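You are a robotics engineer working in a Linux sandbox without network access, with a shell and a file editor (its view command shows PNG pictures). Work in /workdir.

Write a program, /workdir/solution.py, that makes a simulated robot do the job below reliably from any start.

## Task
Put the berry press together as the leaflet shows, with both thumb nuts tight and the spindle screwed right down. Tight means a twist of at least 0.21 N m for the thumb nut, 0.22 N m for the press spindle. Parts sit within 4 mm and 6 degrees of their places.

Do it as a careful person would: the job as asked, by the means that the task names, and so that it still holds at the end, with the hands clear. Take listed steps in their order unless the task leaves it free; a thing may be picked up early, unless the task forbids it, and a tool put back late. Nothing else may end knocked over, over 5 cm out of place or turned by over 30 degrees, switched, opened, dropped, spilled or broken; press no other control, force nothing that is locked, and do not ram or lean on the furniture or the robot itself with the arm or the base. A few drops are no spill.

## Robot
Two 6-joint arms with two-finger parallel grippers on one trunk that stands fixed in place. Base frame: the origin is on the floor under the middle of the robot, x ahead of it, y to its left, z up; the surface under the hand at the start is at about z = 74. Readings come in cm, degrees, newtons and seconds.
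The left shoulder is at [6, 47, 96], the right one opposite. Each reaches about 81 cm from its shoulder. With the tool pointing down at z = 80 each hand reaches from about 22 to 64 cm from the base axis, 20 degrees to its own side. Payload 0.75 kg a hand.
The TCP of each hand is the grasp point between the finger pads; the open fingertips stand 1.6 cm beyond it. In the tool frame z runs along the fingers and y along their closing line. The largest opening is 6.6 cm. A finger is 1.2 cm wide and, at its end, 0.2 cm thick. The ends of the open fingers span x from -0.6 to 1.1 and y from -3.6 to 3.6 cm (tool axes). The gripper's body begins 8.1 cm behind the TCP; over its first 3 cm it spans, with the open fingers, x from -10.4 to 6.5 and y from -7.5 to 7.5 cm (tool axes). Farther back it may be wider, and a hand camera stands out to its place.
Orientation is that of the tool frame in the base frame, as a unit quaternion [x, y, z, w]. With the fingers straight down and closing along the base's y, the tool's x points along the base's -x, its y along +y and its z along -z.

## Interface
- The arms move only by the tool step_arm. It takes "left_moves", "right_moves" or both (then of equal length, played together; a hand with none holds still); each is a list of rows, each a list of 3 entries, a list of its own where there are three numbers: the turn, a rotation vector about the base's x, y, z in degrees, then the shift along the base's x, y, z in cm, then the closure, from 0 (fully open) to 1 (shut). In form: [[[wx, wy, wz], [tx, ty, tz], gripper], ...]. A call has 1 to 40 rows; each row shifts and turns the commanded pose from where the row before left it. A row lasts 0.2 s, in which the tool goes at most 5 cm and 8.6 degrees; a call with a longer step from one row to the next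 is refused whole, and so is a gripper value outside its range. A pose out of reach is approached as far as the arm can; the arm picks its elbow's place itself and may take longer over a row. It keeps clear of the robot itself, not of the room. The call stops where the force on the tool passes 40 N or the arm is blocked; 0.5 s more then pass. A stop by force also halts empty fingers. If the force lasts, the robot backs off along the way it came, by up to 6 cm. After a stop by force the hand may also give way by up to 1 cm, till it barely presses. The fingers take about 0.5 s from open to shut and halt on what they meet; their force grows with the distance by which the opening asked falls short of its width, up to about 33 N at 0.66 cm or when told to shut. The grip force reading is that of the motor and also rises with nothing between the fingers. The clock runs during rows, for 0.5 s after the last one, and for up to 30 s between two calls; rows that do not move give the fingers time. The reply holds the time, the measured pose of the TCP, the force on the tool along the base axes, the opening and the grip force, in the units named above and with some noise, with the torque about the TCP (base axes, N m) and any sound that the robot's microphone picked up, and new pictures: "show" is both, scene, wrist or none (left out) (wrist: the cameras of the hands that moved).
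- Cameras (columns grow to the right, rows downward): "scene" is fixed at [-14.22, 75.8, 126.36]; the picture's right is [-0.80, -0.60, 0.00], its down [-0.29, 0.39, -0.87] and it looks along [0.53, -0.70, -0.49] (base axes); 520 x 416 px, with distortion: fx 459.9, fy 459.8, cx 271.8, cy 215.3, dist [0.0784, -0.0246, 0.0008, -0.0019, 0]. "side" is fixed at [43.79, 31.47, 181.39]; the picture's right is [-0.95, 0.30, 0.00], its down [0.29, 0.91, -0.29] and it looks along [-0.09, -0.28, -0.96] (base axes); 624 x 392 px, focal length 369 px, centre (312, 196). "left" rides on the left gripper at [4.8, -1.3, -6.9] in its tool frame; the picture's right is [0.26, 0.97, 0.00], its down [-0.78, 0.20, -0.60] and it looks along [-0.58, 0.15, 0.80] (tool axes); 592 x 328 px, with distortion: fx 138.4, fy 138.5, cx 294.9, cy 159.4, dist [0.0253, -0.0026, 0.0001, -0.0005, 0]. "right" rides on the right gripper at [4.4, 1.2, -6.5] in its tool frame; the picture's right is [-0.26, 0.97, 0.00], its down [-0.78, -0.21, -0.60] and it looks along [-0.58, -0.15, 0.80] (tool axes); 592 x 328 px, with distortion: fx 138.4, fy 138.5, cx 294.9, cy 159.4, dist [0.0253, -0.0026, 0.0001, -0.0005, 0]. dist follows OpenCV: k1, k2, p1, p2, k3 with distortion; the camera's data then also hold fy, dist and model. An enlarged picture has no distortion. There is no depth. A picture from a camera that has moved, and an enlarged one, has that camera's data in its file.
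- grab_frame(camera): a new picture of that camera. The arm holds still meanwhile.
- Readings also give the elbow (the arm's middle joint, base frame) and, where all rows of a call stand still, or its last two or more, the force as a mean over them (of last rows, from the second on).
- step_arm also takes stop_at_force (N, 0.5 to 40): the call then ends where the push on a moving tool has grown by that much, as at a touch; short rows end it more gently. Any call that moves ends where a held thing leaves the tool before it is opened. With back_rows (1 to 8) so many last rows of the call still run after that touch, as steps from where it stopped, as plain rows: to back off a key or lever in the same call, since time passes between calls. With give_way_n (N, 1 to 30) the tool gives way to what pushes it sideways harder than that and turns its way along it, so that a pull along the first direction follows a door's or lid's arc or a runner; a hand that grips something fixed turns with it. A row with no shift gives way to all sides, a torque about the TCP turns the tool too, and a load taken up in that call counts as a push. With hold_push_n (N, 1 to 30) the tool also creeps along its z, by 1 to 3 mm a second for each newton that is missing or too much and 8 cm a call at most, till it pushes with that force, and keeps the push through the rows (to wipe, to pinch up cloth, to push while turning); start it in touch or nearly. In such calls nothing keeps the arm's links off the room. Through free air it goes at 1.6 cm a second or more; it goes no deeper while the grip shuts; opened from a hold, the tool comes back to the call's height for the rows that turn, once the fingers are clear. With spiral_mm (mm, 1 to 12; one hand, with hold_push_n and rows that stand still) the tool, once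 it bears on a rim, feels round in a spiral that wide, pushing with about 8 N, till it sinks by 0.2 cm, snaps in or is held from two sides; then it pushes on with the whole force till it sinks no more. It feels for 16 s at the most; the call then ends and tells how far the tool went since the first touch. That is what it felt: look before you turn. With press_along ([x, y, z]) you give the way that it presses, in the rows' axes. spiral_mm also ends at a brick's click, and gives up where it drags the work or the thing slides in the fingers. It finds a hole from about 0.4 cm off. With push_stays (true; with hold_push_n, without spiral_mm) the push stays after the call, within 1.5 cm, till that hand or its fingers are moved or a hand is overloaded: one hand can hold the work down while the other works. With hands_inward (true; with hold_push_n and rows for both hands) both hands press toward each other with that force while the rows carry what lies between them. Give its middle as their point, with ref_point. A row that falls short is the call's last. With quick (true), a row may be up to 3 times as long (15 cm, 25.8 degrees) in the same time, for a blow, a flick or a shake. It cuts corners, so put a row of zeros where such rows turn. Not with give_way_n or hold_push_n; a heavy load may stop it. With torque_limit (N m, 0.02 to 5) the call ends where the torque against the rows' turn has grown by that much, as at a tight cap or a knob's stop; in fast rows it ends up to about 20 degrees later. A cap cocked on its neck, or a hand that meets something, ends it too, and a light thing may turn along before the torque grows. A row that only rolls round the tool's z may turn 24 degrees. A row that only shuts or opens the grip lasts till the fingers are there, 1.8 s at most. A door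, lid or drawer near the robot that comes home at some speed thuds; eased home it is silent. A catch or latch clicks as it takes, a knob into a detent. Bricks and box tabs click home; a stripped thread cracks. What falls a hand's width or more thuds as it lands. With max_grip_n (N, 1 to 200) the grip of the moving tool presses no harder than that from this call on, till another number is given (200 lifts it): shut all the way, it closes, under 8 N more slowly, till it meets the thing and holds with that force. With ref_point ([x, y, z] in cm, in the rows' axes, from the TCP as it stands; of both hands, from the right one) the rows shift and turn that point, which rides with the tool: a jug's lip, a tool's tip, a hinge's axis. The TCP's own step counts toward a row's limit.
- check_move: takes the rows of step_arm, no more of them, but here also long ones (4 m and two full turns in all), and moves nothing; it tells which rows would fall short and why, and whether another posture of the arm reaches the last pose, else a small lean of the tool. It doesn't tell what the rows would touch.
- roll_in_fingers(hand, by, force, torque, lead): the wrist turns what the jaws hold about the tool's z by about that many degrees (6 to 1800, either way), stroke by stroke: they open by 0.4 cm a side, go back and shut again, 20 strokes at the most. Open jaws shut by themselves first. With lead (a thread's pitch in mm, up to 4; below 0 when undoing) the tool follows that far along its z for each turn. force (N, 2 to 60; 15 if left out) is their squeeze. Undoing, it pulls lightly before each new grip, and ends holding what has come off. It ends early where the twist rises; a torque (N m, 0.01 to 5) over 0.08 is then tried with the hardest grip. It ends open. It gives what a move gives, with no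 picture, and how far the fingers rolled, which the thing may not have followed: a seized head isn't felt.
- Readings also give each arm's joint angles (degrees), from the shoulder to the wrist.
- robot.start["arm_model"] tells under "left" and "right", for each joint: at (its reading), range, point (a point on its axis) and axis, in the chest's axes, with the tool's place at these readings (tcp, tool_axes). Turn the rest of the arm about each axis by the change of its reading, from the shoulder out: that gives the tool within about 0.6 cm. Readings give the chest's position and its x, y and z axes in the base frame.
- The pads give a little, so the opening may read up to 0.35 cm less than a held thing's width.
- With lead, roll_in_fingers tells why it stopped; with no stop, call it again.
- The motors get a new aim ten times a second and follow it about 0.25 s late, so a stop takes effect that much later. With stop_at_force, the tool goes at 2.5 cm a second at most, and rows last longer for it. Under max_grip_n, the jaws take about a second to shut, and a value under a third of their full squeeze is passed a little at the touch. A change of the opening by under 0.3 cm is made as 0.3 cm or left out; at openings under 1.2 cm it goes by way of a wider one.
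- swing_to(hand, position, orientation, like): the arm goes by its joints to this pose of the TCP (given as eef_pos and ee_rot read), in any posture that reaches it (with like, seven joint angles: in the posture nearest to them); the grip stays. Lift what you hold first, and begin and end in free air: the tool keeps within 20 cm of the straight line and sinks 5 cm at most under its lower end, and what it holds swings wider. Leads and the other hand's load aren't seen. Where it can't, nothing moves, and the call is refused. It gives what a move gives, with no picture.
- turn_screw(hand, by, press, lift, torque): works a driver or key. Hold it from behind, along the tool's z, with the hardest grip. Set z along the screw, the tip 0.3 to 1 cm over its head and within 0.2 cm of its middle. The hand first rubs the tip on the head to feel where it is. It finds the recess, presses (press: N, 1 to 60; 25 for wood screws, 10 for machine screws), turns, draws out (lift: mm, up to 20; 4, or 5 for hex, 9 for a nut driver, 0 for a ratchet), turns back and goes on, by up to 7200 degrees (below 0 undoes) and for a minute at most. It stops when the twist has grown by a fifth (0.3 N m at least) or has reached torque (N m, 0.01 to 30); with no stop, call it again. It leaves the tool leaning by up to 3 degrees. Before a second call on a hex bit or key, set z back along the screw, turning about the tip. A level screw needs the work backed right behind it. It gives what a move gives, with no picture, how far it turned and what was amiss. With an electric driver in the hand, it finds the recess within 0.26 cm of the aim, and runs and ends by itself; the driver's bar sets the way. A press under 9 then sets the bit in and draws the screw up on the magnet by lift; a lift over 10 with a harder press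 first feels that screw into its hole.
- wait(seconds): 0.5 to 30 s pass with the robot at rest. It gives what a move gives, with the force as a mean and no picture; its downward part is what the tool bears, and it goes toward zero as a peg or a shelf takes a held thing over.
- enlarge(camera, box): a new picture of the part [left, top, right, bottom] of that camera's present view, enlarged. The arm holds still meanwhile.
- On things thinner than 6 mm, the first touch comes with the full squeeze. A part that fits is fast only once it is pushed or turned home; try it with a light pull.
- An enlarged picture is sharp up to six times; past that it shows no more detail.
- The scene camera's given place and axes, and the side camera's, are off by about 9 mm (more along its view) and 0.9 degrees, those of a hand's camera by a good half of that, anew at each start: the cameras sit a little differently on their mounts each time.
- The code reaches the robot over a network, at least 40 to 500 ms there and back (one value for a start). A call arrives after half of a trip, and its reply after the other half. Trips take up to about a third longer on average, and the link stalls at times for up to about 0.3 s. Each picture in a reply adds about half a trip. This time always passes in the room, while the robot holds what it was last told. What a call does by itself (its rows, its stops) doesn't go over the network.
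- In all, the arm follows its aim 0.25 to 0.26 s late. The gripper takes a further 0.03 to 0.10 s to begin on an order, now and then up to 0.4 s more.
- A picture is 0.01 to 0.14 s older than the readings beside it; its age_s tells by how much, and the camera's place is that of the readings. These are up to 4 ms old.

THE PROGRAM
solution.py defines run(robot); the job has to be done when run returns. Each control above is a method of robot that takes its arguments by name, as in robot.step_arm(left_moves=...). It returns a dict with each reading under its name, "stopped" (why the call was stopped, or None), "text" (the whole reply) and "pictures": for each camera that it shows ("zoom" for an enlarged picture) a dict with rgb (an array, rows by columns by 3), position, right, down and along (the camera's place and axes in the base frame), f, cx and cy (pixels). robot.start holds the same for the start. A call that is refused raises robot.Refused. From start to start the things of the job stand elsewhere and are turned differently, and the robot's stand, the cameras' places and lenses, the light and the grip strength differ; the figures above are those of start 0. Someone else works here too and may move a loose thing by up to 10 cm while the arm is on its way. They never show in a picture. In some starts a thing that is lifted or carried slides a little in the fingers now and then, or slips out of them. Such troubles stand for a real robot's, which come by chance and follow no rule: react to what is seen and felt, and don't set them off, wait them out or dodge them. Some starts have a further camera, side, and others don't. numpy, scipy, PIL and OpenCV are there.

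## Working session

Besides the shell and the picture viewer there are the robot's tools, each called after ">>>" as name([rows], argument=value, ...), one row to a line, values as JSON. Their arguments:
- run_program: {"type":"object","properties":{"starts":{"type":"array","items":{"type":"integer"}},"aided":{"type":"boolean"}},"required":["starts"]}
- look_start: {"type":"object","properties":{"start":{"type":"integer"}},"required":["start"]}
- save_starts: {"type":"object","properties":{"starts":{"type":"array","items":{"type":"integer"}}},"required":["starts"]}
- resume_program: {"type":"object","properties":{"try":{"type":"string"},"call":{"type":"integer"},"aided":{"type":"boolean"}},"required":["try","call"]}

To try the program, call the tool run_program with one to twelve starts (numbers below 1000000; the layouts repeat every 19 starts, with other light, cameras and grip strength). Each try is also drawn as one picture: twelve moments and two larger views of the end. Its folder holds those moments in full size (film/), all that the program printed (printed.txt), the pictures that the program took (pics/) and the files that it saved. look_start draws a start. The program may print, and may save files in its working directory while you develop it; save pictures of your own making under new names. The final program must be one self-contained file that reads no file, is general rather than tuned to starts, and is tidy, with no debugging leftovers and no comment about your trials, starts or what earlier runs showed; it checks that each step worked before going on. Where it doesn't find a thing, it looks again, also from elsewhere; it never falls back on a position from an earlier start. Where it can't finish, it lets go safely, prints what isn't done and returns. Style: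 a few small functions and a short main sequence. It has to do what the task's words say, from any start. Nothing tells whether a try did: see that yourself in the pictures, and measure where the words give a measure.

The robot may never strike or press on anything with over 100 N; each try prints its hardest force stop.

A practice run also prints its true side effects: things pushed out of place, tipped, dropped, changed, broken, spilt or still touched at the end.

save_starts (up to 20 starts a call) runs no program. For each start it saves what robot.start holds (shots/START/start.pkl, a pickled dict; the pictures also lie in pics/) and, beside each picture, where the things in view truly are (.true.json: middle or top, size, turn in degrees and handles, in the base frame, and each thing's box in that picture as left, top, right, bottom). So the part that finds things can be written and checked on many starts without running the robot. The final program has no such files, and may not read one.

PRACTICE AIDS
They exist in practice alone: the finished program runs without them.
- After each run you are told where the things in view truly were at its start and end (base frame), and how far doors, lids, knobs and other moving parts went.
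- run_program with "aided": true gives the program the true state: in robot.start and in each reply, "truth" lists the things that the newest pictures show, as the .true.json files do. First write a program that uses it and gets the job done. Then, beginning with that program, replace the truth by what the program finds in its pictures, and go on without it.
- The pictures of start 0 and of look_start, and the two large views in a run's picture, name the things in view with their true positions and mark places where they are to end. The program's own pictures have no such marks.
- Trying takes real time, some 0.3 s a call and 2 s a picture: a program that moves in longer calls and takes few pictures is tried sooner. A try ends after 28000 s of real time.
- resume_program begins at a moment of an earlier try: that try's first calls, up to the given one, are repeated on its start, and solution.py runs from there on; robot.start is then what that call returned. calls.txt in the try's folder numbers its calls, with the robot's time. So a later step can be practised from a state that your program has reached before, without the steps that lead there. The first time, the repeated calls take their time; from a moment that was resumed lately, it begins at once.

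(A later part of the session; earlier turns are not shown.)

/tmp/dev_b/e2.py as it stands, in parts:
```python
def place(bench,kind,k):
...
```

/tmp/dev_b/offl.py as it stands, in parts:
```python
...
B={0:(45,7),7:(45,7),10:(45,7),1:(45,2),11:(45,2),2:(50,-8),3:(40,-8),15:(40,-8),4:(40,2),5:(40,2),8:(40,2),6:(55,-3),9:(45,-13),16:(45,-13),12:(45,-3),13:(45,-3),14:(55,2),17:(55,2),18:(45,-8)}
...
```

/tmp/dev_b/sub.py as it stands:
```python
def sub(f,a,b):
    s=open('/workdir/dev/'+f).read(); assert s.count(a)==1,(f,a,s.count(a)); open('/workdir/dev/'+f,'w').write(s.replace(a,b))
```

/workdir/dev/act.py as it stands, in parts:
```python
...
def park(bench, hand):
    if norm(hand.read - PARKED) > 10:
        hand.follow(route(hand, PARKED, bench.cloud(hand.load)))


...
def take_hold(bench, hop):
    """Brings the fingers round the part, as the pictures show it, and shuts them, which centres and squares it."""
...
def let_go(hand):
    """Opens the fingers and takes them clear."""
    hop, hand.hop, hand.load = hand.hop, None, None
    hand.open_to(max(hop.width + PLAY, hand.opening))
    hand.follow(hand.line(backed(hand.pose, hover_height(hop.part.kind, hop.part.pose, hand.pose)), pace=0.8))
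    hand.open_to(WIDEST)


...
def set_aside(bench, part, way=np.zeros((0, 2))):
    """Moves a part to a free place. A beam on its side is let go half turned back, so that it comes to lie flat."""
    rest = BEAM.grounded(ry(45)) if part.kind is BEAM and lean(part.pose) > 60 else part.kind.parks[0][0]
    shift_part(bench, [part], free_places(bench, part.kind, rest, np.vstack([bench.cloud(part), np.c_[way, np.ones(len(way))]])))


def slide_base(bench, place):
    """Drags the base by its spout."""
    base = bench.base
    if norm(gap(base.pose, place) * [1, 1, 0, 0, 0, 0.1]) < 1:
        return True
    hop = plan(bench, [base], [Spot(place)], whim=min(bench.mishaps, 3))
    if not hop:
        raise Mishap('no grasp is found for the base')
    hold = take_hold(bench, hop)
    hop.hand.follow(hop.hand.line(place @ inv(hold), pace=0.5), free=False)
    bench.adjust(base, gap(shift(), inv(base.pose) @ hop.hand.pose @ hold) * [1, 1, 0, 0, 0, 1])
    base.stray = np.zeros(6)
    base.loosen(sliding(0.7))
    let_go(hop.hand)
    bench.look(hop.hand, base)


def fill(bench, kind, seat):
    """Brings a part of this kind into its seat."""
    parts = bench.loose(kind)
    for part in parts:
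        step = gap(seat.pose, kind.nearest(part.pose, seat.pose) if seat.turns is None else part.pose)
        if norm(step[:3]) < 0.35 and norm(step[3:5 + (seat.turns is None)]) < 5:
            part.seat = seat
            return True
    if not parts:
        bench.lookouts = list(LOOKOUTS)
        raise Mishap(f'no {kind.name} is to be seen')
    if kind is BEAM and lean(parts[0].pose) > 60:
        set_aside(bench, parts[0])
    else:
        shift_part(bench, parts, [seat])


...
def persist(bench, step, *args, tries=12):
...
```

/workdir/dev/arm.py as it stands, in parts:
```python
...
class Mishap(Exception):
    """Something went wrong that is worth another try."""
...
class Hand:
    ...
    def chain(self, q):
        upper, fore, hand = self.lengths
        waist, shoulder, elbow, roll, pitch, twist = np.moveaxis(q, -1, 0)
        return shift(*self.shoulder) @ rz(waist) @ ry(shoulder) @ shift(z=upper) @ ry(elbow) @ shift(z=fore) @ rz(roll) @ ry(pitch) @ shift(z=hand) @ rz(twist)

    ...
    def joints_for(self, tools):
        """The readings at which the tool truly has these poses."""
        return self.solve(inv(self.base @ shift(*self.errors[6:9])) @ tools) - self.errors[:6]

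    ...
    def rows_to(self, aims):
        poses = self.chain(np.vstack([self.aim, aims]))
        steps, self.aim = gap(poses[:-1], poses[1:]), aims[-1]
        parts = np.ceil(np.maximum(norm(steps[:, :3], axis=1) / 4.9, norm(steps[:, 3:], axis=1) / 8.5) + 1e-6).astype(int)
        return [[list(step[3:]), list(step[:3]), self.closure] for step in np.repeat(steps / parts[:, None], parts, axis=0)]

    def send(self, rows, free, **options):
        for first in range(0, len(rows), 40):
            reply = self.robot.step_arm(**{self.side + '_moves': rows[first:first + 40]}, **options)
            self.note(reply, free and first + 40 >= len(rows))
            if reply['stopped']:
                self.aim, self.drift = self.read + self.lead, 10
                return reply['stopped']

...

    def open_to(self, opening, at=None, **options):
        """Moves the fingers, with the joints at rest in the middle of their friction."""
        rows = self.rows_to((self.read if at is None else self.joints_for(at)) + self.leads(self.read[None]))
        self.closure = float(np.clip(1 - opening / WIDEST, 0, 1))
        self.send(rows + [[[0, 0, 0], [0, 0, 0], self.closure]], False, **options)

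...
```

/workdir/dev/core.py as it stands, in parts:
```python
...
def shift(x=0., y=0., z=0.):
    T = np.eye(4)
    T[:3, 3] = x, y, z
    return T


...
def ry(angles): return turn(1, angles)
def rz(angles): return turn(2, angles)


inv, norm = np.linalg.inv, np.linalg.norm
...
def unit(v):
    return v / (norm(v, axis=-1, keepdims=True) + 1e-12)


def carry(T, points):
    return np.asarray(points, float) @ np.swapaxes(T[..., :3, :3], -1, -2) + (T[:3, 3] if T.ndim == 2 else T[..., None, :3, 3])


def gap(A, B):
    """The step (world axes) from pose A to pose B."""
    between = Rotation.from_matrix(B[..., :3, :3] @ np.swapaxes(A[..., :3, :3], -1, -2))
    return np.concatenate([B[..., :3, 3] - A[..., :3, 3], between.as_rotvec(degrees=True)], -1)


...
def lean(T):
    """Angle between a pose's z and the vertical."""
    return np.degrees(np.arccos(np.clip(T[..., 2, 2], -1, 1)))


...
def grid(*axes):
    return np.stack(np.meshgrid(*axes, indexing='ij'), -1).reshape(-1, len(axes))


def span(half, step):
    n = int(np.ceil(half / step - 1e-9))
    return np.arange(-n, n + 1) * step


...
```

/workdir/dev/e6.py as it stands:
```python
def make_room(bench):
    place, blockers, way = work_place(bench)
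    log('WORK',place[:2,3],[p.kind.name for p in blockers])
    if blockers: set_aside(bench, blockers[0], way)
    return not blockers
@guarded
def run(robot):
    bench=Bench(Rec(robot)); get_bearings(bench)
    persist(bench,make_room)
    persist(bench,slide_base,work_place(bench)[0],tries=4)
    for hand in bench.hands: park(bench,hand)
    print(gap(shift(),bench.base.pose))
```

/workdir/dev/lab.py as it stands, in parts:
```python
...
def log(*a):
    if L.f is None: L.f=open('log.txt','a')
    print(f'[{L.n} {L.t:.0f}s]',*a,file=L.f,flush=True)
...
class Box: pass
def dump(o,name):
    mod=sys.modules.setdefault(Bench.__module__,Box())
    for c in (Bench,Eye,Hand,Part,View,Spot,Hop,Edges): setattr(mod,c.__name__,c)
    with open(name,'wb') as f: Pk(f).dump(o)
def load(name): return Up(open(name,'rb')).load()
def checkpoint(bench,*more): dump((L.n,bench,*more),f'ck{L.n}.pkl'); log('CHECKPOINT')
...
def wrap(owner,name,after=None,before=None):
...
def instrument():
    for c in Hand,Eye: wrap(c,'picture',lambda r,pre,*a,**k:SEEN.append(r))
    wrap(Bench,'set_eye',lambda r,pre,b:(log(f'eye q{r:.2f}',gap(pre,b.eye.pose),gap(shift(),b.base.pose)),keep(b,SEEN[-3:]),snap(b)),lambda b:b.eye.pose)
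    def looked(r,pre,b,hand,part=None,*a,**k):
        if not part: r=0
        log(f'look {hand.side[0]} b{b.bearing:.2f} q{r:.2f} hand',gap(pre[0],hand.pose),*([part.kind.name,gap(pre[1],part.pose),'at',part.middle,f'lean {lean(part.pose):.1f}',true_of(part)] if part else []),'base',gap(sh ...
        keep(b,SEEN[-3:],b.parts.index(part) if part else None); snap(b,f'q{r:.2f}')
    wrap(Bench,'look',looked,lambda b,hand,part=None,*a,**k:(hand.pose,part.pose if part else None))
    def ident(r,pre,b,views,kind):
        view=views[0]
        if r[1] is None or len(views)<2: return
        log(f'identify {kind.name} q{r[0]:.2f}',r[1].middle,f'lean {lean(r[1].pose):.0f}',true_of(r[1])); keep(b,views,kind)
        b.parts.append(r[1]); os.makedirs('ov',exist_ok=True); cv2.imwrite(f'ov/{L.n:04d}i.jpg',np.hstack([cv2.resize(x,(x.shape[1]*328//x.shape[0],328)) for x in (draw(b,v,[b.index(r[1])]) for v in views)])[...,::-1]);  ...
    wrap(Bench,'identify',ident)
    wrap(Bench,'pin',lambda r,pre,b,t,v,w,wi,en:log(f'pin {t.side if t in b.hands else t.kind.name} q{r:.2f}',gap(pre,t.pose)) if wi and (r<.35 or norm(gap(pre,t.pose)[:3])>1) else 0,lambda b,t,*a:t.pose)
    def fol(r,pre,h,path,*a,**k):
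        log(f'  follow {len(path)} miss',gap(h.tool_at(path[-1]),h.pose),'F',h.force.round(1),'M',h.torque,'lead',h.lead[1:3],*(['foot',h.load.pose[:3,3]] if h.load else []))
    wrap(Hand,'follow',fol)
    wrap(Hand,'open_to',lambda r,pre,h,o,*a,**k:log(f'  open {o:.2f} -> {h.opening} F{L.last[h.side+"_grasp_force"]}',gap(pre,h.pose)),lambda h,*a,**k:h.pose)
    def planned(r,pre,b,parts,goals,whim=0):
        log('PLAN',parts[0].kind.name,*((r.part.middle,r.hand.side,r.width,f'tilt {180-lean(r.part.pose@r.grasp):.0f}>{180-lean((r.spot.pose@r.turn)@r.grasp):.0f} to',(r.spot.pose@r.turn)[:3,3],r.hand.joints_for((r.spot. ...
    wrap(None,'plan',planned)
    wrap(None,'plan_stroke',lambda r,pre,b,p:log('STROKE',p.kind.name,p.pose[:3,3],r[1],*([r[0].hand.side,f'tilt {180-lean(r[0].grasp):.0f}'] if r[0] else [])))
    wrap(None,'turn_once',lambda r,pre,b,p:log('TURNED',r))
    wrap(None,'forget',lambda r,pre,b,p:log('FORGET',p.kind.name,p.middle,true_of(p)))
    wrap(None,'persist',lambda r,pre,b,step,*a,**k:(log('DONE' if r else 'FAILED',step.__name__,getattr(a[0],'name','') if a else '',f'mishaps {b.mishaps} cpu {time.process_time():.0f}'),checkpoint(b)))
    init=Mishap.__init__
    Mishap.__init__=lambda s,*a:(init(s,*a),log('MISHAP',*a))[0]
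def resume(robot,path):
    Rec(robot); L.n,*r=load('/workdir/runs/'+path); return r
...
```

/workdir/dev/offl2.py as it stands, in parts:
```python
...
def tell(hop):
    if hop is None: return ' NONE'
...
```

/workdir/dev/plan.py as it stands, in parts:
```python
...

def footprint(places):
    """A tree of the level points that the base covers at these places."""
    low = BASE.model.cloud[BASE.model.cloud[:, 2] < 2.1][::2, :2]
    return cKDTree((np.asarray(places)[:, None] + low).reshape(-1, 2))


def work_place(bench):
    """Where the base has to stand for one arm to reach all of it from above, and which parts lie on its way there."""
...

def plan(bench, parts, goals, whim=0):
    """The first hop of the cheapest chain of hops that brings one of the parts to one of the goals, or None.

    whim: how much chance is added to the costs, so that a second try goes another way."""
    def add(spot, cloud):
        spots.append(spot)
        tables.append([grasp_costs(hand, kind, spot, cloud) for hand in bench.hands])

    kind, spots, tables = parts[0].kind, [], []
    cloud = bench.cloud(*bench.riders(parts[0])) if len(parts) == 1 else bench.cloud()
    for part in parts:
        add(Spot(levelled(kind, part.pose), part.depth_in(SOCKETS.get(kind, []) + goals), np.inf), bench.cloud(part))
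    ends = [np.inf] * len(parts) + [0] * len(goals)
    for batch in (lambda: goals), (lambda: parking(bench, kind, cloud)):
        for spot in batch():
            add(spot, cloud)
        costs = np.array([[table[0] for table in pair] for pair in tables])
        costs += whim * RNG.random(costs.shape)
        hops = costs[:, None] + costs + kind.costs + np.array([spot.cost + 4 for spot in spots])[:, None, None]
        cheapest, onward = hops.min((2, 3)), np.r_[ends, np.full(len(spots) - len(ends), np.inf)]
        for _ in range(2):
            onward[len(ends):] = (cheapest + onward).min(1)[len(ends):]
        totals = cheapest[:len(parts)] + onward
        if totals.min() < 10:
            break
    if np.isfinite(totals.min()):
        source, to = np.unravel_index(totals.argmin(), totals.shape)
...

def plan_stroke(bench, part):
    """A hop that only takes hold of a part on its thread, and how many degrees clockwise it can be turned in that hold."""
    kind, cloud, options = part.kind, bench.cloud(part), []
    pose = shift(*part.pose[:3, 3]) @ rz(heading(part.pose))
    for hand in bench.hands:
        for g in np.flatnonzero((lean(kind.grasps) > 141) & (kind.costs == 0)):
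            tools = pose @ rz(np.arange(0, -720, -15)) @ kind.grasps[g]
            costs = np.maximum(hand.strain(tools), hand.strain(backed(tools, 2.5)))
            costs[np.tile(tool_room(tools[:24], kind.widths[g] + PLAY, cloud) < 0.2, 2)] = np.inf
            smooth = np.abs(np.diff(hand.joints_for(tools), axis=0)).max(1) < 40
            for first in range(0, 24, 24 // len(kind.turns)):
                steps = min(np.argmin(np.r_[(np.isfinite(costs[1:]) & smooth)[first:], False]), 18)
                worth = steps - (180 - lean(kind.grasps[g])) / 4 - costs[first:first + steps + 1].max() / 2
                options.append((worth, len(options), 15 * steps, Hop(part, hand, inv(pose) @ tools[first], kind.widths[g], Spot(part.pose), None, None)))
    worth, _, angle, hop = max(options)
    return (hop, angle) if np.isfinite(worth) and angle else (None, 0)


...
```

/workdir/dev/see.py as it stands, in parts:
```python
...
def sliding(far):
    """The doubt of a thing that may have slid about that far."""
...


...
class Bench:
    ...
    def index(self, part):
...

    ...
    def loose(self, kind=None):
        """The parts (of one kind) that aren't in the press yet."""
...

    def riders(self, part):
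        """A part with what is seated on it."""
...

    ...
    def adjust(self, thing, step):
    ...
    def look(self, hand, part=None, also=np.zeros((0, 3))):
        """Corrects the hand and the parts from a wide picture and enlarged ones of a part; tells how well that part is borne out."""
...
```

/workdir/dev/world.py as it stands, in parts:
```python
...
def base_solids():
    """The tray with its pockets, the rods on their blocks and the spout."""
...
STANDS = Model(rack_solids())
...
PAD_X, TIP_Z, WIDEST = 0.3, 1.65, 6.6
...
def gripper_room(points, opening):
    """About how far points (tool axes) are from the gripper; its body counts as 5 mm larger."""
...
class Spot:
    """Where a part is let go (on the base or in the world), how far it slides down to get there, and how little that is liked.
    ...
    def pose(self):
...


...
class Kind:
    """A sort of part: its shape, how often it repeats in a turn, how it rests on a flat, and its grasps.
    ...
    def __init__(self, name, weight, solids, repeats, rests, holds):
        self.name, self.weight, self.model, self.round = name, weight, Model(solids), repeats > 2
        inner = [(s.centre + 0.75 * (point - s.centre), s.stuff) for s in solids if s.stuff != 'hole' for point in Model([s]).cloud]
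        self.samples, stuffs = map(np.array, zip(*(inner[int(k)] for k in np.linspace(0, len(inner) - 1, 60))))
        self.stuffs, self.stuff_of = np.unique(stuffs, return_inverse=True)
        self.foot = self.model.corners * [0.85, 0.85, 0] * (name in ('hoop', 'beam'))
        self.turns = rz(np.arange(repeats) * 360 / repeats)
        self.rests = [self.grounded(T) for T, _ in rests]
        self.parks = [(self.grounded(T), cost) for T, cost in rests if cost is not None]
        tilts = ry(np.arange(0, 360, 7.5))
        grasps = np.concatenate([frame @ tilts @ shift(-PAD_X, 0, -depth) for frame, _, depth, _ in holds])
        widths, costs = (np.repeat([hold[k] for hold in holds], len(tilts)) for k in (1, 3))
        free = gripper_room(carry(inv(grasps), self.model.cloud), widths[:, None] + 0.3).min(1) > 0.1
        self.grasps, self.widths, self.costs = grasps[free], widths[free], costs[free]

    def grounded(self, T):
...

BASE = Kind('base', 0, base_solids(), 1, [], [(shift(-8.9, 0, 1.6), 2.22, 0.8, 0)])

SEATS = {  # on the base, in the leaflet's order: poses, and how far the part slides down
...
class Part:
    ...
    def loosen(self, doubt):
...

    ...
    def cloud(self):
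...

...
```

```bash
cd /workdir/dev; cat sub.py; python - <<'E'
from sub import sub
sub('world.py',"""        tilts = ry(np.arange(0, 360, 7.5))
        grasps = np.concatenate([frame @ tilts @ shift(-PAD_X, 0, -depth) for frame, _, depth, _ in holds])
        widths, costs = (np.repeat([hold[k] for hold in holds], len(tilts)) for k in (1, 3))
        free = gripper_room(carry(inv(grasps), self.model.cloud), widths[:, None] + 0.3).min(1) > 0.1
        self.grasps, self.widths, self.costs = grasps[free], widths[free], costs[free]
""","""        grasps = [(tool, width, cost) for frame, width, depth, cost in holds for tool in frame @ ry(np.arange(0, 360, 7.5)) @ shift(-PAD_X, 0, -depth)
                  if gripper_room(carry(inv(tool), self.model.cloud), width + 0.3).min() > 0.1]
        self.grasps, self.widths, self.costs = map(np.array, zip(*grasps))
""")
sub('world.py',"""BASE = Kind('base', 0, base_solids(), 1, [], [(shift(-8.9, 0, 1.6), 2.22, 0.8, 0)])
""","""BASE = Kind('base', 0, base_solids(), 1, [],  # it is pulled by the walls of a pocket, and pushed at its rim with empty fingers
            [(rz(way) @ shift(4.55, 0, 3.45) @ ry(tilt) @ rz(flip), 2.45 + tilt / 50, 0.8, tilt / 10) for way, tilt, flip in grid(range(90, 271, 45), [0, 15], [-90, 90])]
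            + [(rz(way) @ shift(7.9, 0, 1.2), 0, TIP_Z, 0) for way in range(90, 271, 10)])
""")
sub('plan.py',"def plan(bench, parts, goals, whim=0):","def plan(bench, parts, goals, whim=0, dislike=0):")
sub('plan.py',"""    whim: how much chance is added to the costs, so that a second try goes another way.""","""    whim: how much chance is added to the costs, so that a second try goes another way. dislike: a further cost for each grasp.""")
sub('plan.py',"costs + kind.costs + np.array","costs + kind.costs + dislike + np.array")
sub('lab.py',"def planned(r,pre,b,parts,goals,whim=0):","def planned(r,pre,b,parts,goals,*a,**k):")
E
time python -c "
from world import *
print(len(BASE.model.cloud),len(BASE.grasps))
for w in np.unique(BASE.widths):
    k=BASE.widths==w; c=carry(BASE.grasps[k],[[PAD_X,0,1]])[:,0]; a=np.round(np.degrees(np.arctan2(c[:,1],c[:,0]))%360/5)*5
    print(w,[(int(x),int((a==x).sum())) for x in np.unique(a)], np.unique(np.round(180-lean(BASE.grasps[k]))))
"
```

```text
def sub(f,a,b):
    s=open('/workdir/dev/'+f).read(); assert s.count(a)==1,(f,a,s.count(a)); open('/workdir/dev/'+f,'w').write(s.replace(a,b))
1911 276
0.0 [(90, 4), (110, 7), (120, 20), (130, 20), (140, 20), (150, 21), (160, 21), (180, 10), (200, 21), (210, 21), (220, 20), (230, 20), (240, 20), (250, 7), (270, 4)] [ 15.  22.  30.  38.  45.  52.  60.  68.  75.  82.  90.  97. 105. 113.
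 120. 128. 135. 142. 150. 158. 165. 172.]
2.45 [(135, 3), (180, 14), (225, 3)] [ 0.  7.  8. 15. 22.]
2.75 [(135, 6), (180, 10), (225, 4)] [15. 17. 27. 47. 54.]
real	0m0.944s
user	0m0.957s
sys	0m0.063s
```

```bash
cd /workdir/dev; cat offl.py offl2.py; python - <<'E'
from sub import sub
sub('world.py',"grid(range(90, 271, 45), [0, 15], [-90, 90])","grid([135, 180, 225], [0, 15], [-90, 90])")
sub('world.py',"for way in range(90, 271, 10)])","for way in (120, 135, 150, 160, 200, 210, 225, 240)])")
E
```

```text
import pickle,json,glob,time,sys
from plan import *
np.set_printoptions(precision=1,suppress=True,linewidth=200)
B={0:(45,7),7:(45,7),10:(45,7),1:(45,2),11:(45,2),2:(50,-8),3:(40,-8),15:(40,-8),4:(40,2),5:(40,2),8:(40,2),6:(55,-3),9:(45,-13),16:(45,-13),12:(45,-3),13:(45,-3),14:(55,2),17:(55,2),18:(45,-8)}
KIND={'oak stave':STAVE,'basket hoop':HOOP,'press ram':RAM,'hollow post':POST,'press beam':BEAM,'thumb nut':NUT,'press spindle':SPINDLE}
def truth(s):
    T={}
    for f in glob.glob(f'/workdir/shots/{s}/pics/*.true.json'):
        for t in json.load(open(f))['things']: T[tuple(t['centre'])]=t
    return list(T.values())
if __name__=='__main__':
  for s in range(19):
    print(s,B[s],'; '.join(f"{t['name'].split()[1]} {np.array(t['centre'])-[*B[s],75.2]} y{t['yaw']:.0f} t{t['tilt']}" for t in truth(s) if KIND[t['name']] not in(STAVE,POST)))
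import os; os.environ['OMP_NUM_THREADS']=os.environ['OPENBLAS_NUM_THREADS']='1'
from offl import *
from see import *
class Fake:
    def __init__(s,n): s.start=pickle.load(open(f'/workdir/shots/{n}/start.pkl','rb'))
def parts_of(s):
    out=[Part(BASE,shift(),0)]
    for t in truth(s):
        k=KIND[t['name']]; c=np.array(t['centre'])-[*B[s],75.2]; R=rz(t['yaw']+(90 if k in(HOOP,BEAM) else 0))
        if k is SPINDLE and t['tilt']: R=R@rx(t['tilt'])
        elif t['tilt']: R=(rx(t['tilt']*-np.sign(c[1])) if abs(c[1])>38 else ry(-t['tilt']))@R
        out.append(Part(k,shift(*c)@R@shift(*-k.model.middle),0))
    return out
def bench_of(s):
    b=Bench.__new__(Bench); base=shift(-B[s][0],-B[s][1],-75.2); b.hands=[Hand(Fake(s),h,base) for h in('left','right')]; b.parts=parts_of(s); b.base=b.parts[0]
    b.seats={kind: [Spot(place, rise, on=b.base, turns=ANY_WAY if kind is SPINDLE else None) for place in places] for kind, (places, rise) in SEATS.items()}
    return b
def tell(hop):
    if hop is None: return ' NONE'
    part=hop.part; u,v=part.pose@hop.grasp,(hop.spot.pose@hop.turn)@hop.grasp; q=hop.hand.joints_for(v)
    return f" {hop.hand.side[0].upper()}{hop.width*10:.0f}/{180-lean(u):.0f}"+(f">{180-lean(v):.0f}" if abs(lean(u)-lean(v))>3 else '')+(f"e{q[2]:.0f}" if q[2]<33 else '')+(f"p{q[4]:.0f}" if q[4]<25 else '')
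if __name__=='__main__':
 only=[a for a in sys.argv[1:] if not a.isdigit()]
 for s in (int(a) for a in sys.argv[1:] if a.isdigit()):
    t0=time.time(); b=bench_of(s); place,blockers,way=work_place(b); line=f'{s} {B[s]} {place[:2,3]}'
    for p in blockers:
        hop=plan(b,[p],free_places(b,p.kind,p.kind.parks[0][0] if lean(p.pose)<60 or p.kind is not BEAM else BEAM.grounded(ry(45)),np.vstack([b.cloud(p),np.c_[way,np.ones(len(way))]]),0)); line+=' '+p.kind.name+tell(hop)
        if hop: p.pose=hop.spot.pose@hop.turn
    if norm(place[:2,3])>0: line+=' BASE'+tell(plan(b,[b.base],[Spot(place)]))
    b.base.pose=place
    for kind,seats in b.seats.items():
        if not only or kind.name in only:
          line+=f' {kind.name.upper()}:'
          for seat in filling_order(b,kind):
            for n in range(5):
              parts=b.loose(kind); goals=[seat]
              if kind is BEAM and lean(parts[0].pose)>60: goals=free_places(b,BEAM,BEAM.grounded(ry(45)),b.cloud(*parts),0)
              hop=plan(b,parts,goals); line+=tell(hop)
              if hop is None: break
              part=hop.part; part.pose=(hop.spot.pose@hop.turn)
              if hop.spot is seat: part.seat=hop.spot; line+=f'#{seats.index(hop.spot)}'; break
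              elif hop.spot in goals: part.pose=shift(*part.middle[:2])@rz(np.degrees(np.arctan2(-part.pose[0,1],part.pose[1,1])))
        for x,p in zip([x for x in seats if not any(p.seat is x for p in b.parts)],b.loose(kind)): p.seat,p.pose=x,x.pose
    if norm(place[:2,3])>0: line+=' BACK'+tell(plan(b,[b.base],[Spot(shift())]))
    print(line,f'{time.time()-t0:.0f}s',flush=True)
```

```bash
cd /workdir/dev; cat > e7.py <<'E'
def jac(hand):
    T=hand.chain(hand.read+np.vstack([np.zeros(6),np.eye(6)/100]))
    g=gap(np.repeat(T[:1],6,0),T[1:])*100   # per degree: cm, deg
    return np.c_[g[:,:3]/100*np.degrees(1),g[:,3:]]  # per rad: m, rad
@guarded
def run(robot):
    bench,=resume(robot,'027_start14/ck69.pkl')
    base=bench.base; way=np.array([-5.,0,0])
    forward=unit(carry(BASE.grasps,[[PAD_X,0,1]])[:,0]*[1,1,0])*np.where(BASE.widths,1,-1)[:,None]@base.pose[:3,:3].T
    hop=plan(bench,[base],[Spot(shift(*way)@base.pose)],dislike=(np.degrees(np.arccos(np.clip(forward@unit(way),-1,1)))/15)**2)
    hold=take_hold(bench,hop); hand=hop.hand; checkpoint(bench,hop,hold)
    start=hand.pose; rec=[]
    for d in [(-1,0,0),(-2,0,0),(0,0,0),(1,0,0),(2,0,0),(0,0,0),(0,1,0),(0,2,0),(0,0,0),(0,-1,0),(0,-2,0),(0,0,0),(0,0,1),(0,0,-1),(0,0,-2),(0,0,0),(-1,0,0),(-2,0,-.5),(-3,0,-1),(-4,0,-1.5),(-5,0,-2),(-6,0,-2)]:
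        q=hand.joints_for(shift(*d)@start)
        hand.send(hand.rows_to(np.linspace(hand.aim,q,4)[1:])+[[[0,0,0],[0,0,0],hand.closure]]*3,False)
        tau=jac(hand)@np.r_[hand.force,hand.torque]; rec.append((hand.aim,hand.read,hand.force,hand.torque,tau))
        log(d,gap(start,hand.pose),'F',hand.force,'dq',hand.aim-hand.read,'tau',tau,hand.opening)
    pickle.dump(rec,open('rec.pkl','wb'))
    bench.look(hand,base)
E
cd /workdir && ./build.sh core.py world.py arm.py plan.py see.py act.py lab.py e7.py && python solution.py
```

```text
(no output)
```

>>> resume_program(try="027_start14", call=69, aided=true)

```text
start 14: the program ran to its end; ended at 169 s after 33 calls; force stops 0; side effects: press pan is still touched; picture: runs/028_start14/film.png
truly, at the start (base frame, cm): oak stave middle [47.5, 19.0, 79.3], turned -90.0 degrees; oak stave middle [47.5, 24.5, 79.3], turned -90.0 degrees; oak stave middle [47.5, 30.0, 79.3], turned -90.0 degrees; oak stave middle [47.5, 35.5, 79.3], turned -90.0 degrees; oak stave middle [54.5, 19.0, 79.3], turned -90.0 degrees; oak stave middle [54.5, 24.5, 79.3], turned -90.0 degrees; oak stave middle [54.5, 30.0, 79.3], turned -90.0 degrees; oak stave middle [54.5, 35.5, 79.3], turned -90.0 degrees; basket hoop middle [50.5, -18.5, 76.0], turned -90.0 degrees; press ram middle [48.1, -33.8, 79.9], turned 150.0 degrees; press beam middle [36.7, 15.2, 76.2], turned -84.0 degrees; hollow post middle [62.5, 22.0, 80.7], turned -90.0 degrees; hollow post middle [62.5, 30.0, 80.7], turned -90.0 degrees; thumb nut middle [34.7, -19.8, 75.0], turned -93.0 degrees; thumb nut middle [36.6, -30.5, 76.0], turned -132.0 degrees; press spindle middle [65.7, -27.4, 76.6], turned 122.0 degrees
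truly, at the end (base frame, cm): oak stave middle [47.5, 19.0, 79.3], turned -90.0 degrees; oak stave middle [47.5, 24.5, 79.3], turned -90.0 degrees; oak stave middle [47.5, 30.0, 79.3], turned -90.0 degrees; oak stave middle [47.5, 35.5, 79.3], turned -90.0 degrees; oak stave middle [54.5, 19.0, 79.3], turned -90.0 degrees; oak stave middle [54.5, 24.5, 79.3], turned -90.0 degrees; oak stave middle [54.5, 30.0, 79.3], turned -90.0 degrees; oak stave middle [54.5, 35.5, 79.3], turned -90.0 degrees; basket hoop middle [50.5, -18.5, 76.0], turned -90.0 degrees; press ram middle [48.1, -33.8, 79.9], turned 150.0 degrees; press beam middle [49.1, 50.3, 75.0], turned 29.0 degrees; hollow post middle [62.5, 22.0, 80.7], turned -90.0 degrees; hollow post middle [62.5, 30.0, 80.7], turned -90.0 degrees; thumb nut middle [34.6, -19.8, 75.0], turned -93.0 degrees; thumb nut middle [36.6, -30.5, 76.0], turned -132.0 degrees; press spindle middle [65.7, -27.4, 76.6], turned 122.0 degrees
```

```bash
cd /workdir; sed 's/  */ /g; s/\[ /[/g' runs/028_start14/log.txt | cut -c1-230; python - <<'E'
import pickle,numpy as np
r=pickle.load(open('/workdir/runs/028_start14/rec.pkl','rb'))
dq=np.array([a-b for a,b,*_ in r]); tau=np.array([x[4] for x in r])
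for j in range(6):
    c=np.polyfit(dq[:,j],tau[:,j],1); print(j,c.round(3),np.std(tau[:,j]-np.polyval(c,dq[:,j])).round(3),np.std(tau[:,j]).round(2))
E
```

```text
[69 0s] PLAN base [-1.34 -0.04 8.2 ] left 2.75 tilt 27>27 to [-4.95 -0.03 -0. ] [-48. 56. 64. -6. 35. 54.]
[70 113s] follow 31 miss [0.55 0.09 -0.09 -0.79 1.29 -0.79] F [-3.1 3.1 1.6] M [0.24 0.13 -0.04] lead [0.57 0.06]
[73 113s] look l b0.66 q0.74 hand [0.13 0.59 0.39 0.51 -0.09 -0.34] base [-0.11 0.17 0.11 0.02 -0.07 -0.47] at [-1.46 0.13 8.3 ] lean 0.1 base [-0.06 0.14 0.12]
[74 117s] follow 2 miss [-0.06 -0.1 -0.4 0.08 0.38 -0.17] F [2.9 -3.2 3.1] M [0.1 0.19 -0.03] lead [0.55 0.55]
[75 118s] open 3.55 -> 3.58 F0.0 [-0.04 0.04 -0.02 0.16 0.15 -0.02]
[76 121s] follow 10 miss [-0.11 0.06 0.09 -0.02 0.08 -0.01] F [-10.2 9.3 3.1] M [0.16 0.06 -0.02] lead [0.81 -0.38]
[77 123s] open 0.00 -> 2.66 F25.0 [-0.03 -0.07 0.03 0.08 -0.05 0.1 ]
[77 123s] CHECKPOINT
[78 124s] (-1, 0, 0) [-0.08 0.03 0.02 -0.68 -0.95 0.55] F [21.83 -19.62 -0.59] dq [-0.56 -0.69 1.04 -0.08 0.81 -0.11] tau [1.13 -4.24 -8.54 -0.23 -4.91 -0.01] 2.68
[79 126s] (-2, 0, 0) [-0.5 0.48 0.24 -0.73 -1.24 0.87] F [23.23 -18.84 -6.22] dq [-1.25 -0.5 1.06 -0.08 0.79 -0.51] tau [2.03 -0.83 -6.93 0.09 -4.61 0.06] 2.62
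[80 128s] (0, 0, 0) [-0.39 0.48 0.36 0.64 0.53 0.31] F [-21.46 22.05 9.83] dq [-0. 1.26 -1.46 -0.44 -0.57 0.63] tau [-0.03 -0.93 6.13 0.26 4.97 0.04] 2.54
[81 130s] (1, 0, 0) [-0.31 -0.04 0.2 0.94 1.74 0.06] F [-27.26 25.21 10.61] dq [0.81 1.18 -1.39 -0.14 -1.57 1.3 ] tau [-1.34 -0.24 7.69 -0.08 6.32 -0.04] 2.57
[82 132s] (2, 0, 0) [0.02 -0.69 0.04 0.53 2.2 0.05] F [-28.51 24.55 9.32] dq [1.56 1.13 -1.67 0.26 -1.21 1.9 ] tau [-2.13 0.62 7.98 -0.4 6.49 -0.23] 2.6
[83 134s] (0, 0, 0) [-0.07 -0.69 0.04 -1.16 -0.26 0.49] F [19.01 -19.35 -4.92] dq [0.44 -0.36 0.44 0.48 1. 0.65] tau [0.19 -1.02 -6.04 -0.55 -4.01 -0.17] 2.66
[84 136s] (0, 1, 0) [-0.3 -0.32 0.18 -0.93 -0.92 -0.57] F [20.36 -22.51 -6.09] dq [1.13 -0.66 1.26 -0.17 0.79 0.56] tau [-0.73 -0.91 -6.84 -0.39 -4.56 0.09] 2.63
[85 138s] (0, 2, 0) [-0.44 0.18 0.52 -1.31 -1.29 -0.94] F [18.61 -22.1 -3.89] dq [1.57 -0.55 1.57 -0.12 0.9 0.59] tau [-1.33 -2.12 -7.42 -0.54 -4.58 0.07] 2.54
[86 141s] (0, 0, 0) [-0.32 0.15 0.61 0.31 0.53 0.17] F [-21.88 21.89 10.81] dq [0.1 0.99 -0.51 -0.18 -1.03 0.55] tau [-0.32 -1.64 5.69 0.09 4.9 -0.01] 2.48
[87 142s] (0, -1, 0) [-0.24 -0.38 0.45 0.59 0.98 0.58] F [-23.95 25.28 10.79] dq [-0.28 1.19 -1.12 -0.03 -1.15 0.52] tau [0.14 -0.89 6.79 0.11 5.73 -0.08] 2.53
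[88 144s] (0, -2, 0) [0.03 -0.95 0.29 0.53 1.67 2.13] F [-21.82 23.94 10.76] dq [-0.72 1.19 -1.33 -0.02 -1.25 1.76] tau [0.66 -0.92 6.2 -0.1 5.65 -0.35] 2.57
[89 146s] (0, 0, 0) [-0.11 -0.84 0.25 -1.18 -0.19 1.12] F [15.77 -17.73 -3.06] dq [0.67 -0.31 0.76 -0.12 0.72 1.94] tau [-0.45 -1.65 -5.7 -0.55 -3.63 -0.17] 2.62
[90 148s] (0, 0, 1) [-0.16 -0.66 0.42 -0.64 -0.52 0.09] F [19.07 -19.75 -9.23] dq [0.6 -0.86 0.23 -0.05 1.52 0.55] tau [0.12 1.14 -5.16 -0.36 -4.36 -0.09] 2.56
[91 150s] (0, 0, -1) [-0.12 -0.68 0.42 -0.8 -0.67 0.11] F [0.68 -1.01 12.07] dq [0.59 1.09 0.45 -0.43 -0.4 1.04] tau [-0.17 -7.24 -4.11 -0.24 -0.63 -0.03] 2.56
[92 152s] (0, 0, -2) [-0.08 -0.78 0.31 -1.32 -0.93 0.35] F [-10.22 9.32 18.7 ] dq [0.61 2.1 0.12 -0.39 -0.49 1.36] tau [-0.6 -8.96 -1.95 -0.29 1.49 -0.08] 2.59
[93 154s] (0, 0, 0) [-0.15 -0.77 0.33 -1.16 -0.78 0.34] F [9.69 -11.33 -3.25] dq [0.65 0.11 -0.01 -0.01 1.38 0.88] tau [-0.43 -0.5 -3.44 -0.5 -2.47 -0.18] 2.59
[94 156s] (-1, 0, 0) [-0.32 -0.43 0.5 -1.16 -1.47 0.25] F [21.3 -20.62 -4.94] dq [-0.07 -0.21 0.85 -0.17 1.24 0.08] tau [0.61 -1.64 -7.22 -0.22 -4.76 0.02] 2.54
[95 158s] (-2, 0, -0.5) [-0.5 -0.16 0.69 -1.58 -2.43 0.58] F [21.67 -19.05 -2.84] dq [-0.72 0.2 1.22 -0.48 1.42 -0.15] tau [1.44 -2.94 -8. -0.04 -4.93 0.04] 2.5
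[96 160s] (-3, 0, -1) [-1.41 -0.11 0.53 -1.8 -2.34 0.57] F [19.57 -17.34 0.14] dq [-0.92 0.59 1.16 -0.1 1.14 -0.52] tau [1.35 -4.2 -8.21 0.13 -4.52 0.15] 0.62
[97 162s] (-4, 0, -1.5) [-1.61 0.08 0.56 -2.34 -3.1 0.85] F [23.46 -19.18 0.43] dq [-1.61 0.81 1.59 -0.01 1.36 -1.07] tau [2.34 -5.13 -9.82 0.12 -5.35 0.08] 0.62
[98 164s] (-5, 0, -2) [-1.87 0.36 0.64 -2.69 -3.73 1.45] F [23.71 -17.44 2.7 ] dq [-2.26 1.24 1.8 -0.38 1.42 -0.9 ] tau [3.23 -6.32 -10.4 0.3 -5.38 0.06] 0.6
[99 166s] (-6, 0, -2) [-2.24 0.7 0.76 -2.58 -3.98 1.86] F [24.73 -16.31 2.94] dq [-2.91 1.18 2.22 -0.79 1.15 -0.86] tau [4.14 -6.48 -10.62 0.48 -5.48 0.08] 0.58
[100 166s] pin left q0.53 [-0.3 -0.8 -0.76 -0.85 1.2 1.19]
[102 166s] pin base q0.31 [-1.11 0.46 0.04 0.05 0.06 -5.29]
[102 166s] look l b0.53 q0.69 hand [-0.25 -0.89 -0.76 -1.05 1.18 1.24] base [-1.07 0.37 0.01 0.03 0.05 -5.47] at [-2.51 0.63 8.31] lean 0.1 base [-1.13 0.51 -5.35]
0 [-1.261  0.299] 0.346 1.48
1 [-1.449 -1.925] 2.379 2.67
2 [-5.437 -1.131] 1.671 6.42
3 [-0.656 -0.235] 0.242 0.29
4 [-4.157  0.204] 1.324 4.56
5 [-0.106  0.015] 0.077 0.12
```

```bash
cd /workdir/dev; python - <<'E'
from sub import sub
import re
sub('world.py',"""BASE = Kind('base', 0, base_solids(), 1, [],  # it is pulled by the walls of a pocket, and pushed at its rim with empty fingers
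            [(rz(way) @ shift(4.55, 0, 3.45) @ ry(tilt) @ rz(flip), 2.45 + tilt / 50, 0.8, tilt / 10) for""","""BASE = Kind('base', 0, base_solids(), 1, [],  # it is pulled by the outer wall of a pocket, and pushed at its rim with empty fingers
            [(rz(way) @ shift(5.45, 0, 3.1) @ ry(tilt) @ rz(flip), 0.6 + tilt / 50, 0.95, tilt / 15) for""")
s=open('plan.py').read()
a=s.index('def footprint'); b=s.index('def plan(bench')
s=s[:a]+'''def way_in(bench):
    """How the base gets to where one arm reaches all of it from above: straight toward the robot, then slantwise.

    Returns the two stops, the parts that lie in the way, and the level points that the base sweeps."""
    def swept(corner, end):
        low = BASE.model.cloud[BASE.model.cloud[:, 2] < 2.1][::2, :2]
        return cKDTree((np.vstack([np.linspace((0, 0), corner, 8), np.linspace(corner, end, 6)])[:, None] + low).reshape(-1, 2))

    def blocks(points):
        return way.query(points[:, :2], distance_upper_bound=1.5)[0].min() < 1.5

    straight, aside = grid(np.arange(0, 14, 0.5), span(10, 0.5)).T
    corners, ends, options = np.c_[-straight, 0 * aside], np.c_[-straight - np.abs(aside), aside], []
    reach = np.array([norm(ends - carry(hand.base, hand.shoulder)[:2], axis=1) for hand in bench.hands])
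    costs = (np.maximum(reach - 53, 0) ** 2 + [[0], [2]]).min(0) + 0.25 * norm(ends, axis=1) + (straight > 0) / 2
    for k in np.argsort(np.where(ends[:, 0] > -14.2, costs, np.inf)):
        if options and costs[k] > min(options)[0]:
            break
        way = swept(corners[k], ends[k])
        if not blocks(STANDS.cloud):
            options.append((costs[k] + 2 * sum(blocks(part.cloud) for part in bench.loose()), k))
    k = min(options)[1]
    way = swept(corners[k], ends[k])
    return [corners[k], ends[k]], [part for part in bench.loose() if blocks(part.cloud)], way.data


'''+s[b:]
a=s.index('def plan_stroke')
s=s[:a]+'''def plan_slide(bench, place):
    """A hop that takes the base up to 5 cm nearer to a place, along the line through its middle and the fingers, and that way."""
    base, way = bench.base, np.r_[place - bench.base.pose[:2, 3], 0]
    forward = unit(carry(BASE.grasps, [[PAD_X, 0, 1]])[:, 0] * np.outer(np.sign(BASE.widths - 0.1), [1, 1, 0])) @ base.pose[:3, :3].T
    ahead = forward @ unit(way)
    hop = plan(bench, [base], [Spot(shift(*unit(way) * min(norm(way), 5)) @ base.pose)], dislike=np.where(ahead > 0.7, 40 * (1 - ahead), np.inf))
    if hop:
        forward = forward[np.abs(BASE.grasps - hop.grasp).sum((1, 2)).argmin()]
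        return hop, forward * min(forward @ way, 5)
    return None, way


'''+s[a:]
open('plan.py','w').write(s)
s=open('act.py').read()
a=s.index('def slide_base'); b=s.index('def fill(')
s=s[:a]+'''def make_room(bench):
    """Clears the base's way."""
    _, blockers, swept = way_in(bench)
    if blockers:
        set_aside(bench, blockers[0], swept)
    return not blockers


def slide_base(bench, place, within):
    """Pulls or pushes the base toward a place."""
    base = bench.base
    if norm(place - base.pose[:2, 3]) < within:
        return True
    hop, way = plan_slide(bench, place)
    if not hop:
        raise Mishap('no grasp is found for the base')
    take_hold(bench, hop)
    start = hop.hand.pose
    hop.hand.haul(way, -1 if hop.width else 0.5)
    bench.adjust(base, np.r_[carry(inv(base.pose), hop.hand.pose[:3, 3]) - carry(inv(base.pose), start[:3, 3]), 0, 0, 0] * [1, 1, 0, 0, 0, 0])
    base.stray = np.zeros(6)
    base.loosen(sliding(0.7))
    let_go(hop.hand)
    bench.look(hop.hand, base)


'''+s[b:]
open('act.py','w').write(s)
sub('arm.py','''    def open_to(self''','''    def haul(self, way, lift):
        """Takes the tool along a way against a steady drag: the aims move on by what is still missing of the next centimetre."""
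        start, length = self.pose, norm(way)
        extra = self.joints_for(shift(z=lift) @ start) - self.read
        for _ in range(8 + int(2 * length)):
            done = (self.pose - start)[:3, 3] @ unit(way)
            if done > length - 0.3:
                break
            missing = self.joints_for(shift(*unit(way) * min(done + 1, length)) @ start) - self.read
            aims, extra = np.linspace(self.aim, self.aim + missing * [2, 1, 1, 1, 1, 0.5] + extra, 3)[1:], 0
            if self.send(self.rows_to(aims) + [[[0, 0, 0], [0, 0, 0], self.closure]], False):
                break

    def open_to(self''')
sub('offl2.py',"place,blockers,way=work_place(b); line=f'{s} {B[s]} {place[:2,3]}'","stops,blockers,way=way_in(b); line=f'{s} {B[s]} {stops[0]} {stops[1]}'")
sub('offl2.py',"""    if norm(place[:2,3])>0: line+=' BASE'+tell(plan(b,[b.base],[Spot(place)]))
    b.base.pose=place
""","""    def slide(place,within):
        t=''
        for _ in range(6):
            if norm(place-b.base.pose[:2,3])<within: break
            hop,w=plan_slide(b,place); t+=tell(hop)+f'{w[:2]}'
            if not hop: break
            for p in b.riders(b.base): p.pose=shift(*w)@p.pose
        return t
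    line+=' BASE'+slide(stops[0],1)+slide(stops[1],1)
""")
sub('offl2.py',"""    if norm(place[:2,3])>0: line+=' BACK'+tell(plan(b,[b.base],[Spot(shift())]))""","""    line+=' BACK'+slide(np.zeros(2),3)""")
E
python -c "
from world import *
for w in np.unique(BASE.widths):
    k=BASE.widths==w; c=carry(BASE.grasps[k],[[PAD_X,0,1]])[:,0]; a=np.round(np.degrees(np.arctan2(c[:,1],c[:,0]))%360/5)*5
    print(w,[(int(x),int((a==x).sum())) for x in np.unique(a)], np.unique(np.round(180-lean(BASE.grasps[k]))))
"; python offl2.py 0 1 2 4 5 6 7 8 none & python offl2.py 10 11 12 13 14 17 18 none; wait
```

```text
0.0 [(120, 20), (135, 21), (150, 21), (160, 21), (200, 21), (210, 21), (225, 21), (240, 20)] [ 15.  22.  30.  38.  45.  52.  60.  68.  75.  82.  90.  97. 105. 113.
 120. 128. 135. 142. 150. 158. 165.]
0.6 [(135, 2), (180, 10), (225, 2)] [ 0.  7.  8. 15.]
0.8999999999999999 [(135, 2), (180, 12), (225, 3)] [15. 17. 21. 27.]
10 (45, 7) [-0.  0.] [-2.  2.] BASE L6/7[-2.  2.] BACK 0s
0 (45, 7) [-0.  0.] [-2.  2.] BASE L6/7[-2.  2.] BACK 0s
11 (45, 2) [-2.5  0. ] [-6.   3.5] BASE L6/8[-2.5 -0. ] L6/7[-3.5  3.5] BACK NONE[ 6.  -3.5] 0s
12 (45, -3) [-2. -0.] [-5. -3.] BASE R6/8[-2.  0.] R6/7[-3. -3.] BACK R0/22[4.3 2.5] 0s
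13 (45, -3) [-2. -0.] [-5. -3.] BASE R6/0[-2.  0.] R6/7[-3. -3.] BACK R0/22[4.3 2.5] 0s
1 (45, 2) [-2.  0.] [-5.5  3.5] beam L32/0 BASE L6/8[-2. -0.] L6/7[-3.5  3.5] BACK L0/22[ 4.3 -2.5] 2s
2 (50, -8) [-2. -0.] [-5. -3.] BASE R6/0[-2.  0.] R6/7[-3. -3.] BACK R0/30p21[4.7 1.7] 0s
4 (40, 2) [-0.  0.] [-2.5  2.5] BASE L6/7[-2.5  2.5] BACK NONE[ 2.5 -2.5] 0s
5 (40, 2) [-0.  0.] [-2.5  2.5] BASE L6/7[-2.5  2.5] BACK NONE[ 2.5 -2.5] 0s
14 (55, 2) [-9.  0.] [-14.   5.] beam L32/0 BASE L9/21[-5. -0.] L6/15[-4. -0.] L6/7[-3.5  3.5] L6/7[-1.5  1.5] BACK L0/22p24[ 4.3 -2.5] L0/38p24[ 4.7 -1.7] L0/38p24[ 4.6 -1.7] 1s
17 (55, 2) [-9.  0.] [-14.   5.] beam L20/2>45 BASE L9/21[-5. -0.] L6/15[-4. -0.] L6/7[-3.5  3.5] L6/7[-1.5  1.5] BACK L0/22p24[ 4.3 -2.5] L0/38p24[ 4.7 -1.7] L0/38p24[ 4.6 -1.7] 1s
18 (45, -8) [-0. -0.] [-1.5 -1.5] BASE R6/7[-1.5 -1.5] BACK 0s
6 (55, -3) [-0. -0.] [-9. -9.] ram R24/0 BASE R9/17[-3.5 -3.5] R6/7[-3.5 -3.5] R6/7[-1.9 -1.9] BACK R0/22p23[4.3 2.5] R0/22[4.3 2.5] R0/45p19[1.8 3.2] 2s
7 (45, 7) [-0.  0.] [-2.  2.] BASE L6/7[-2.  2.] BACK 0s
8 (40, 2) [-0.  0.] [-2.5  2.5] BASE L6/7[-2.5  2.5] BACK NONE[ 2.5 -2.5] 0s
```

```bash
cd /workdir/dev; cat > e6.py <<'E'
@guarded
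def run(robot):
    bench,=resume(robot,'027_start14/ck69.pkl')
    for stop in way_in(bench)[0]: persist(bench,slide_base,stop,1,tries=6)
    persist(bench,slide_base,np.zeros(2),3,tries=6)
    for hand in bench.hands: park(bench,hand)
    print(gap(shift(),bench.base.pose))
E
python - <<'E'
from sub import sub
sub('lab.py',"    wrap(Hand,'follow',fol)\n","""    wrap(Hand,'follow',fol)
    wrap(Hand,'haul',lambda r,pre,h,way,lift:log('HAUL',way,gap(pre,h.pose),'F',h.force.round(1),h.opening),lambda h,*a:h.pose)
    wrap(Hand,'send',lambda r,pre,h,rows,*a,**k:log('   send',h.pose[:3,3],'F',h.force.round(1),h.opening) if len(rows)==3 else 0)
""")
sub('lab.py',"getattr(a[0],'name','') if a else ''","getattr(a[0],'name',getattr(getattr(a[0],'kind',0),'name','')) if a else ''")
E
cd /workdir && ./build.sh core.py world.py arm.py plan.py see.py act.py lab.py e6.py && python solution.py
```

```text
(no output)
```

>>> resume_program(try="027_start14", call=69, aided=true)

```text
start 14: the program ran to its end; ended at 492 s after 234 calls; force stops 4, the hardest at 43 N; side effects: none; picture: runs/029_start14/film.png
truly, at the start (base frame, cm): oak stave middle [47.5, 19.0, 79.3], turned -90.0 degrees; oak stave middle [47.5, 24.5, 79.3], turned -90.0 degrees; oak stave middle [47.5, 30.0, 79.3], turned -90.0 degrees; oak stave middle [47.5, 35.5, 79.3], turned -90.0 degrees; oak stave middle [54.5, 19.0, 79.3], turned -90.0 degrees; oak stave middle [54.5, 24.5, 79.3], turned -90.0 degrees; oak stave middle [54.5, 30.0, 79.3], turned -90.0 degrees; oak stave middle [54.5, 35.5, 79.3], turned -90.0 degrees; basket hoop middle [50.5, -18.5, 76.0], turned -90.0 degrees; press ram middle [48.1, -33.8, 79.9], turned 150.0 degrees; press beam middle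 [36.7, 15.2, 76.2], turned -84.0 degrees; hollow post middle [62.5, 22.0, 80.7], turned -90.0 degrees; hollow post middle [62.5, 30.0, 80.7], turned -90.0 degrees; thumb nut middle [34.7, -19.8, 75.0], turned -93.0 degrees; thumb nut middle [36.6, -30.5, 76.0], turned -132.0 degrees; press spindle middle [65.7, -27.4, 76.6], turned 122.0 degrees
truly, at the end (base frame, cm): oak stave middle [47.5, 19.0, 79.3], turned -90.0 degrees; oak stave middle [47.5, 24.5, 79.3], turned -90.0 degrees; oak stave middle [47.5, 30.0, 79.3], turned -90.0 degrees; oak stave middle [47.5, 35.5, 79.3], turned -90.0 degrees; oak stave middle [54.5, 19.0, 79.3], turned -90.0 degrees; oak stave middle [54.5, 24.5, 79.3], turned -90.0 degrees; oak stave middle [54.5, 30.0, 79.3], turned -90.0 degrees; oak stave middle [54.5, 35.5, 79.3], turned -90.0 degrees; basket hoop middle [50.5, -18.5, 76.0], turned -90.0 degrees; press ram middle [48.1, -33.8, 79.9], turned 150.0 degrees; press beam middle [49.1, 50.3, 75.0], turned 29.0 degrees; hollow post middle [62.5, 22.0, 80.7], turned -90.0 degrees; hollow post middle [62.5, 30.0, 80.7], turned -90.0 degrees; thumb nut middle [34.6, -19.8, 75.0], turned -92.0 degrees; thumb nut middle [36.6, -30.5, 76.0], turned -132.0 degrees; press spindle middle [65.8, -27.4, 76.5], turned 122.0 degrees
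[-4.97  0.41  0.02  0.06  0.05 -2.58]
```

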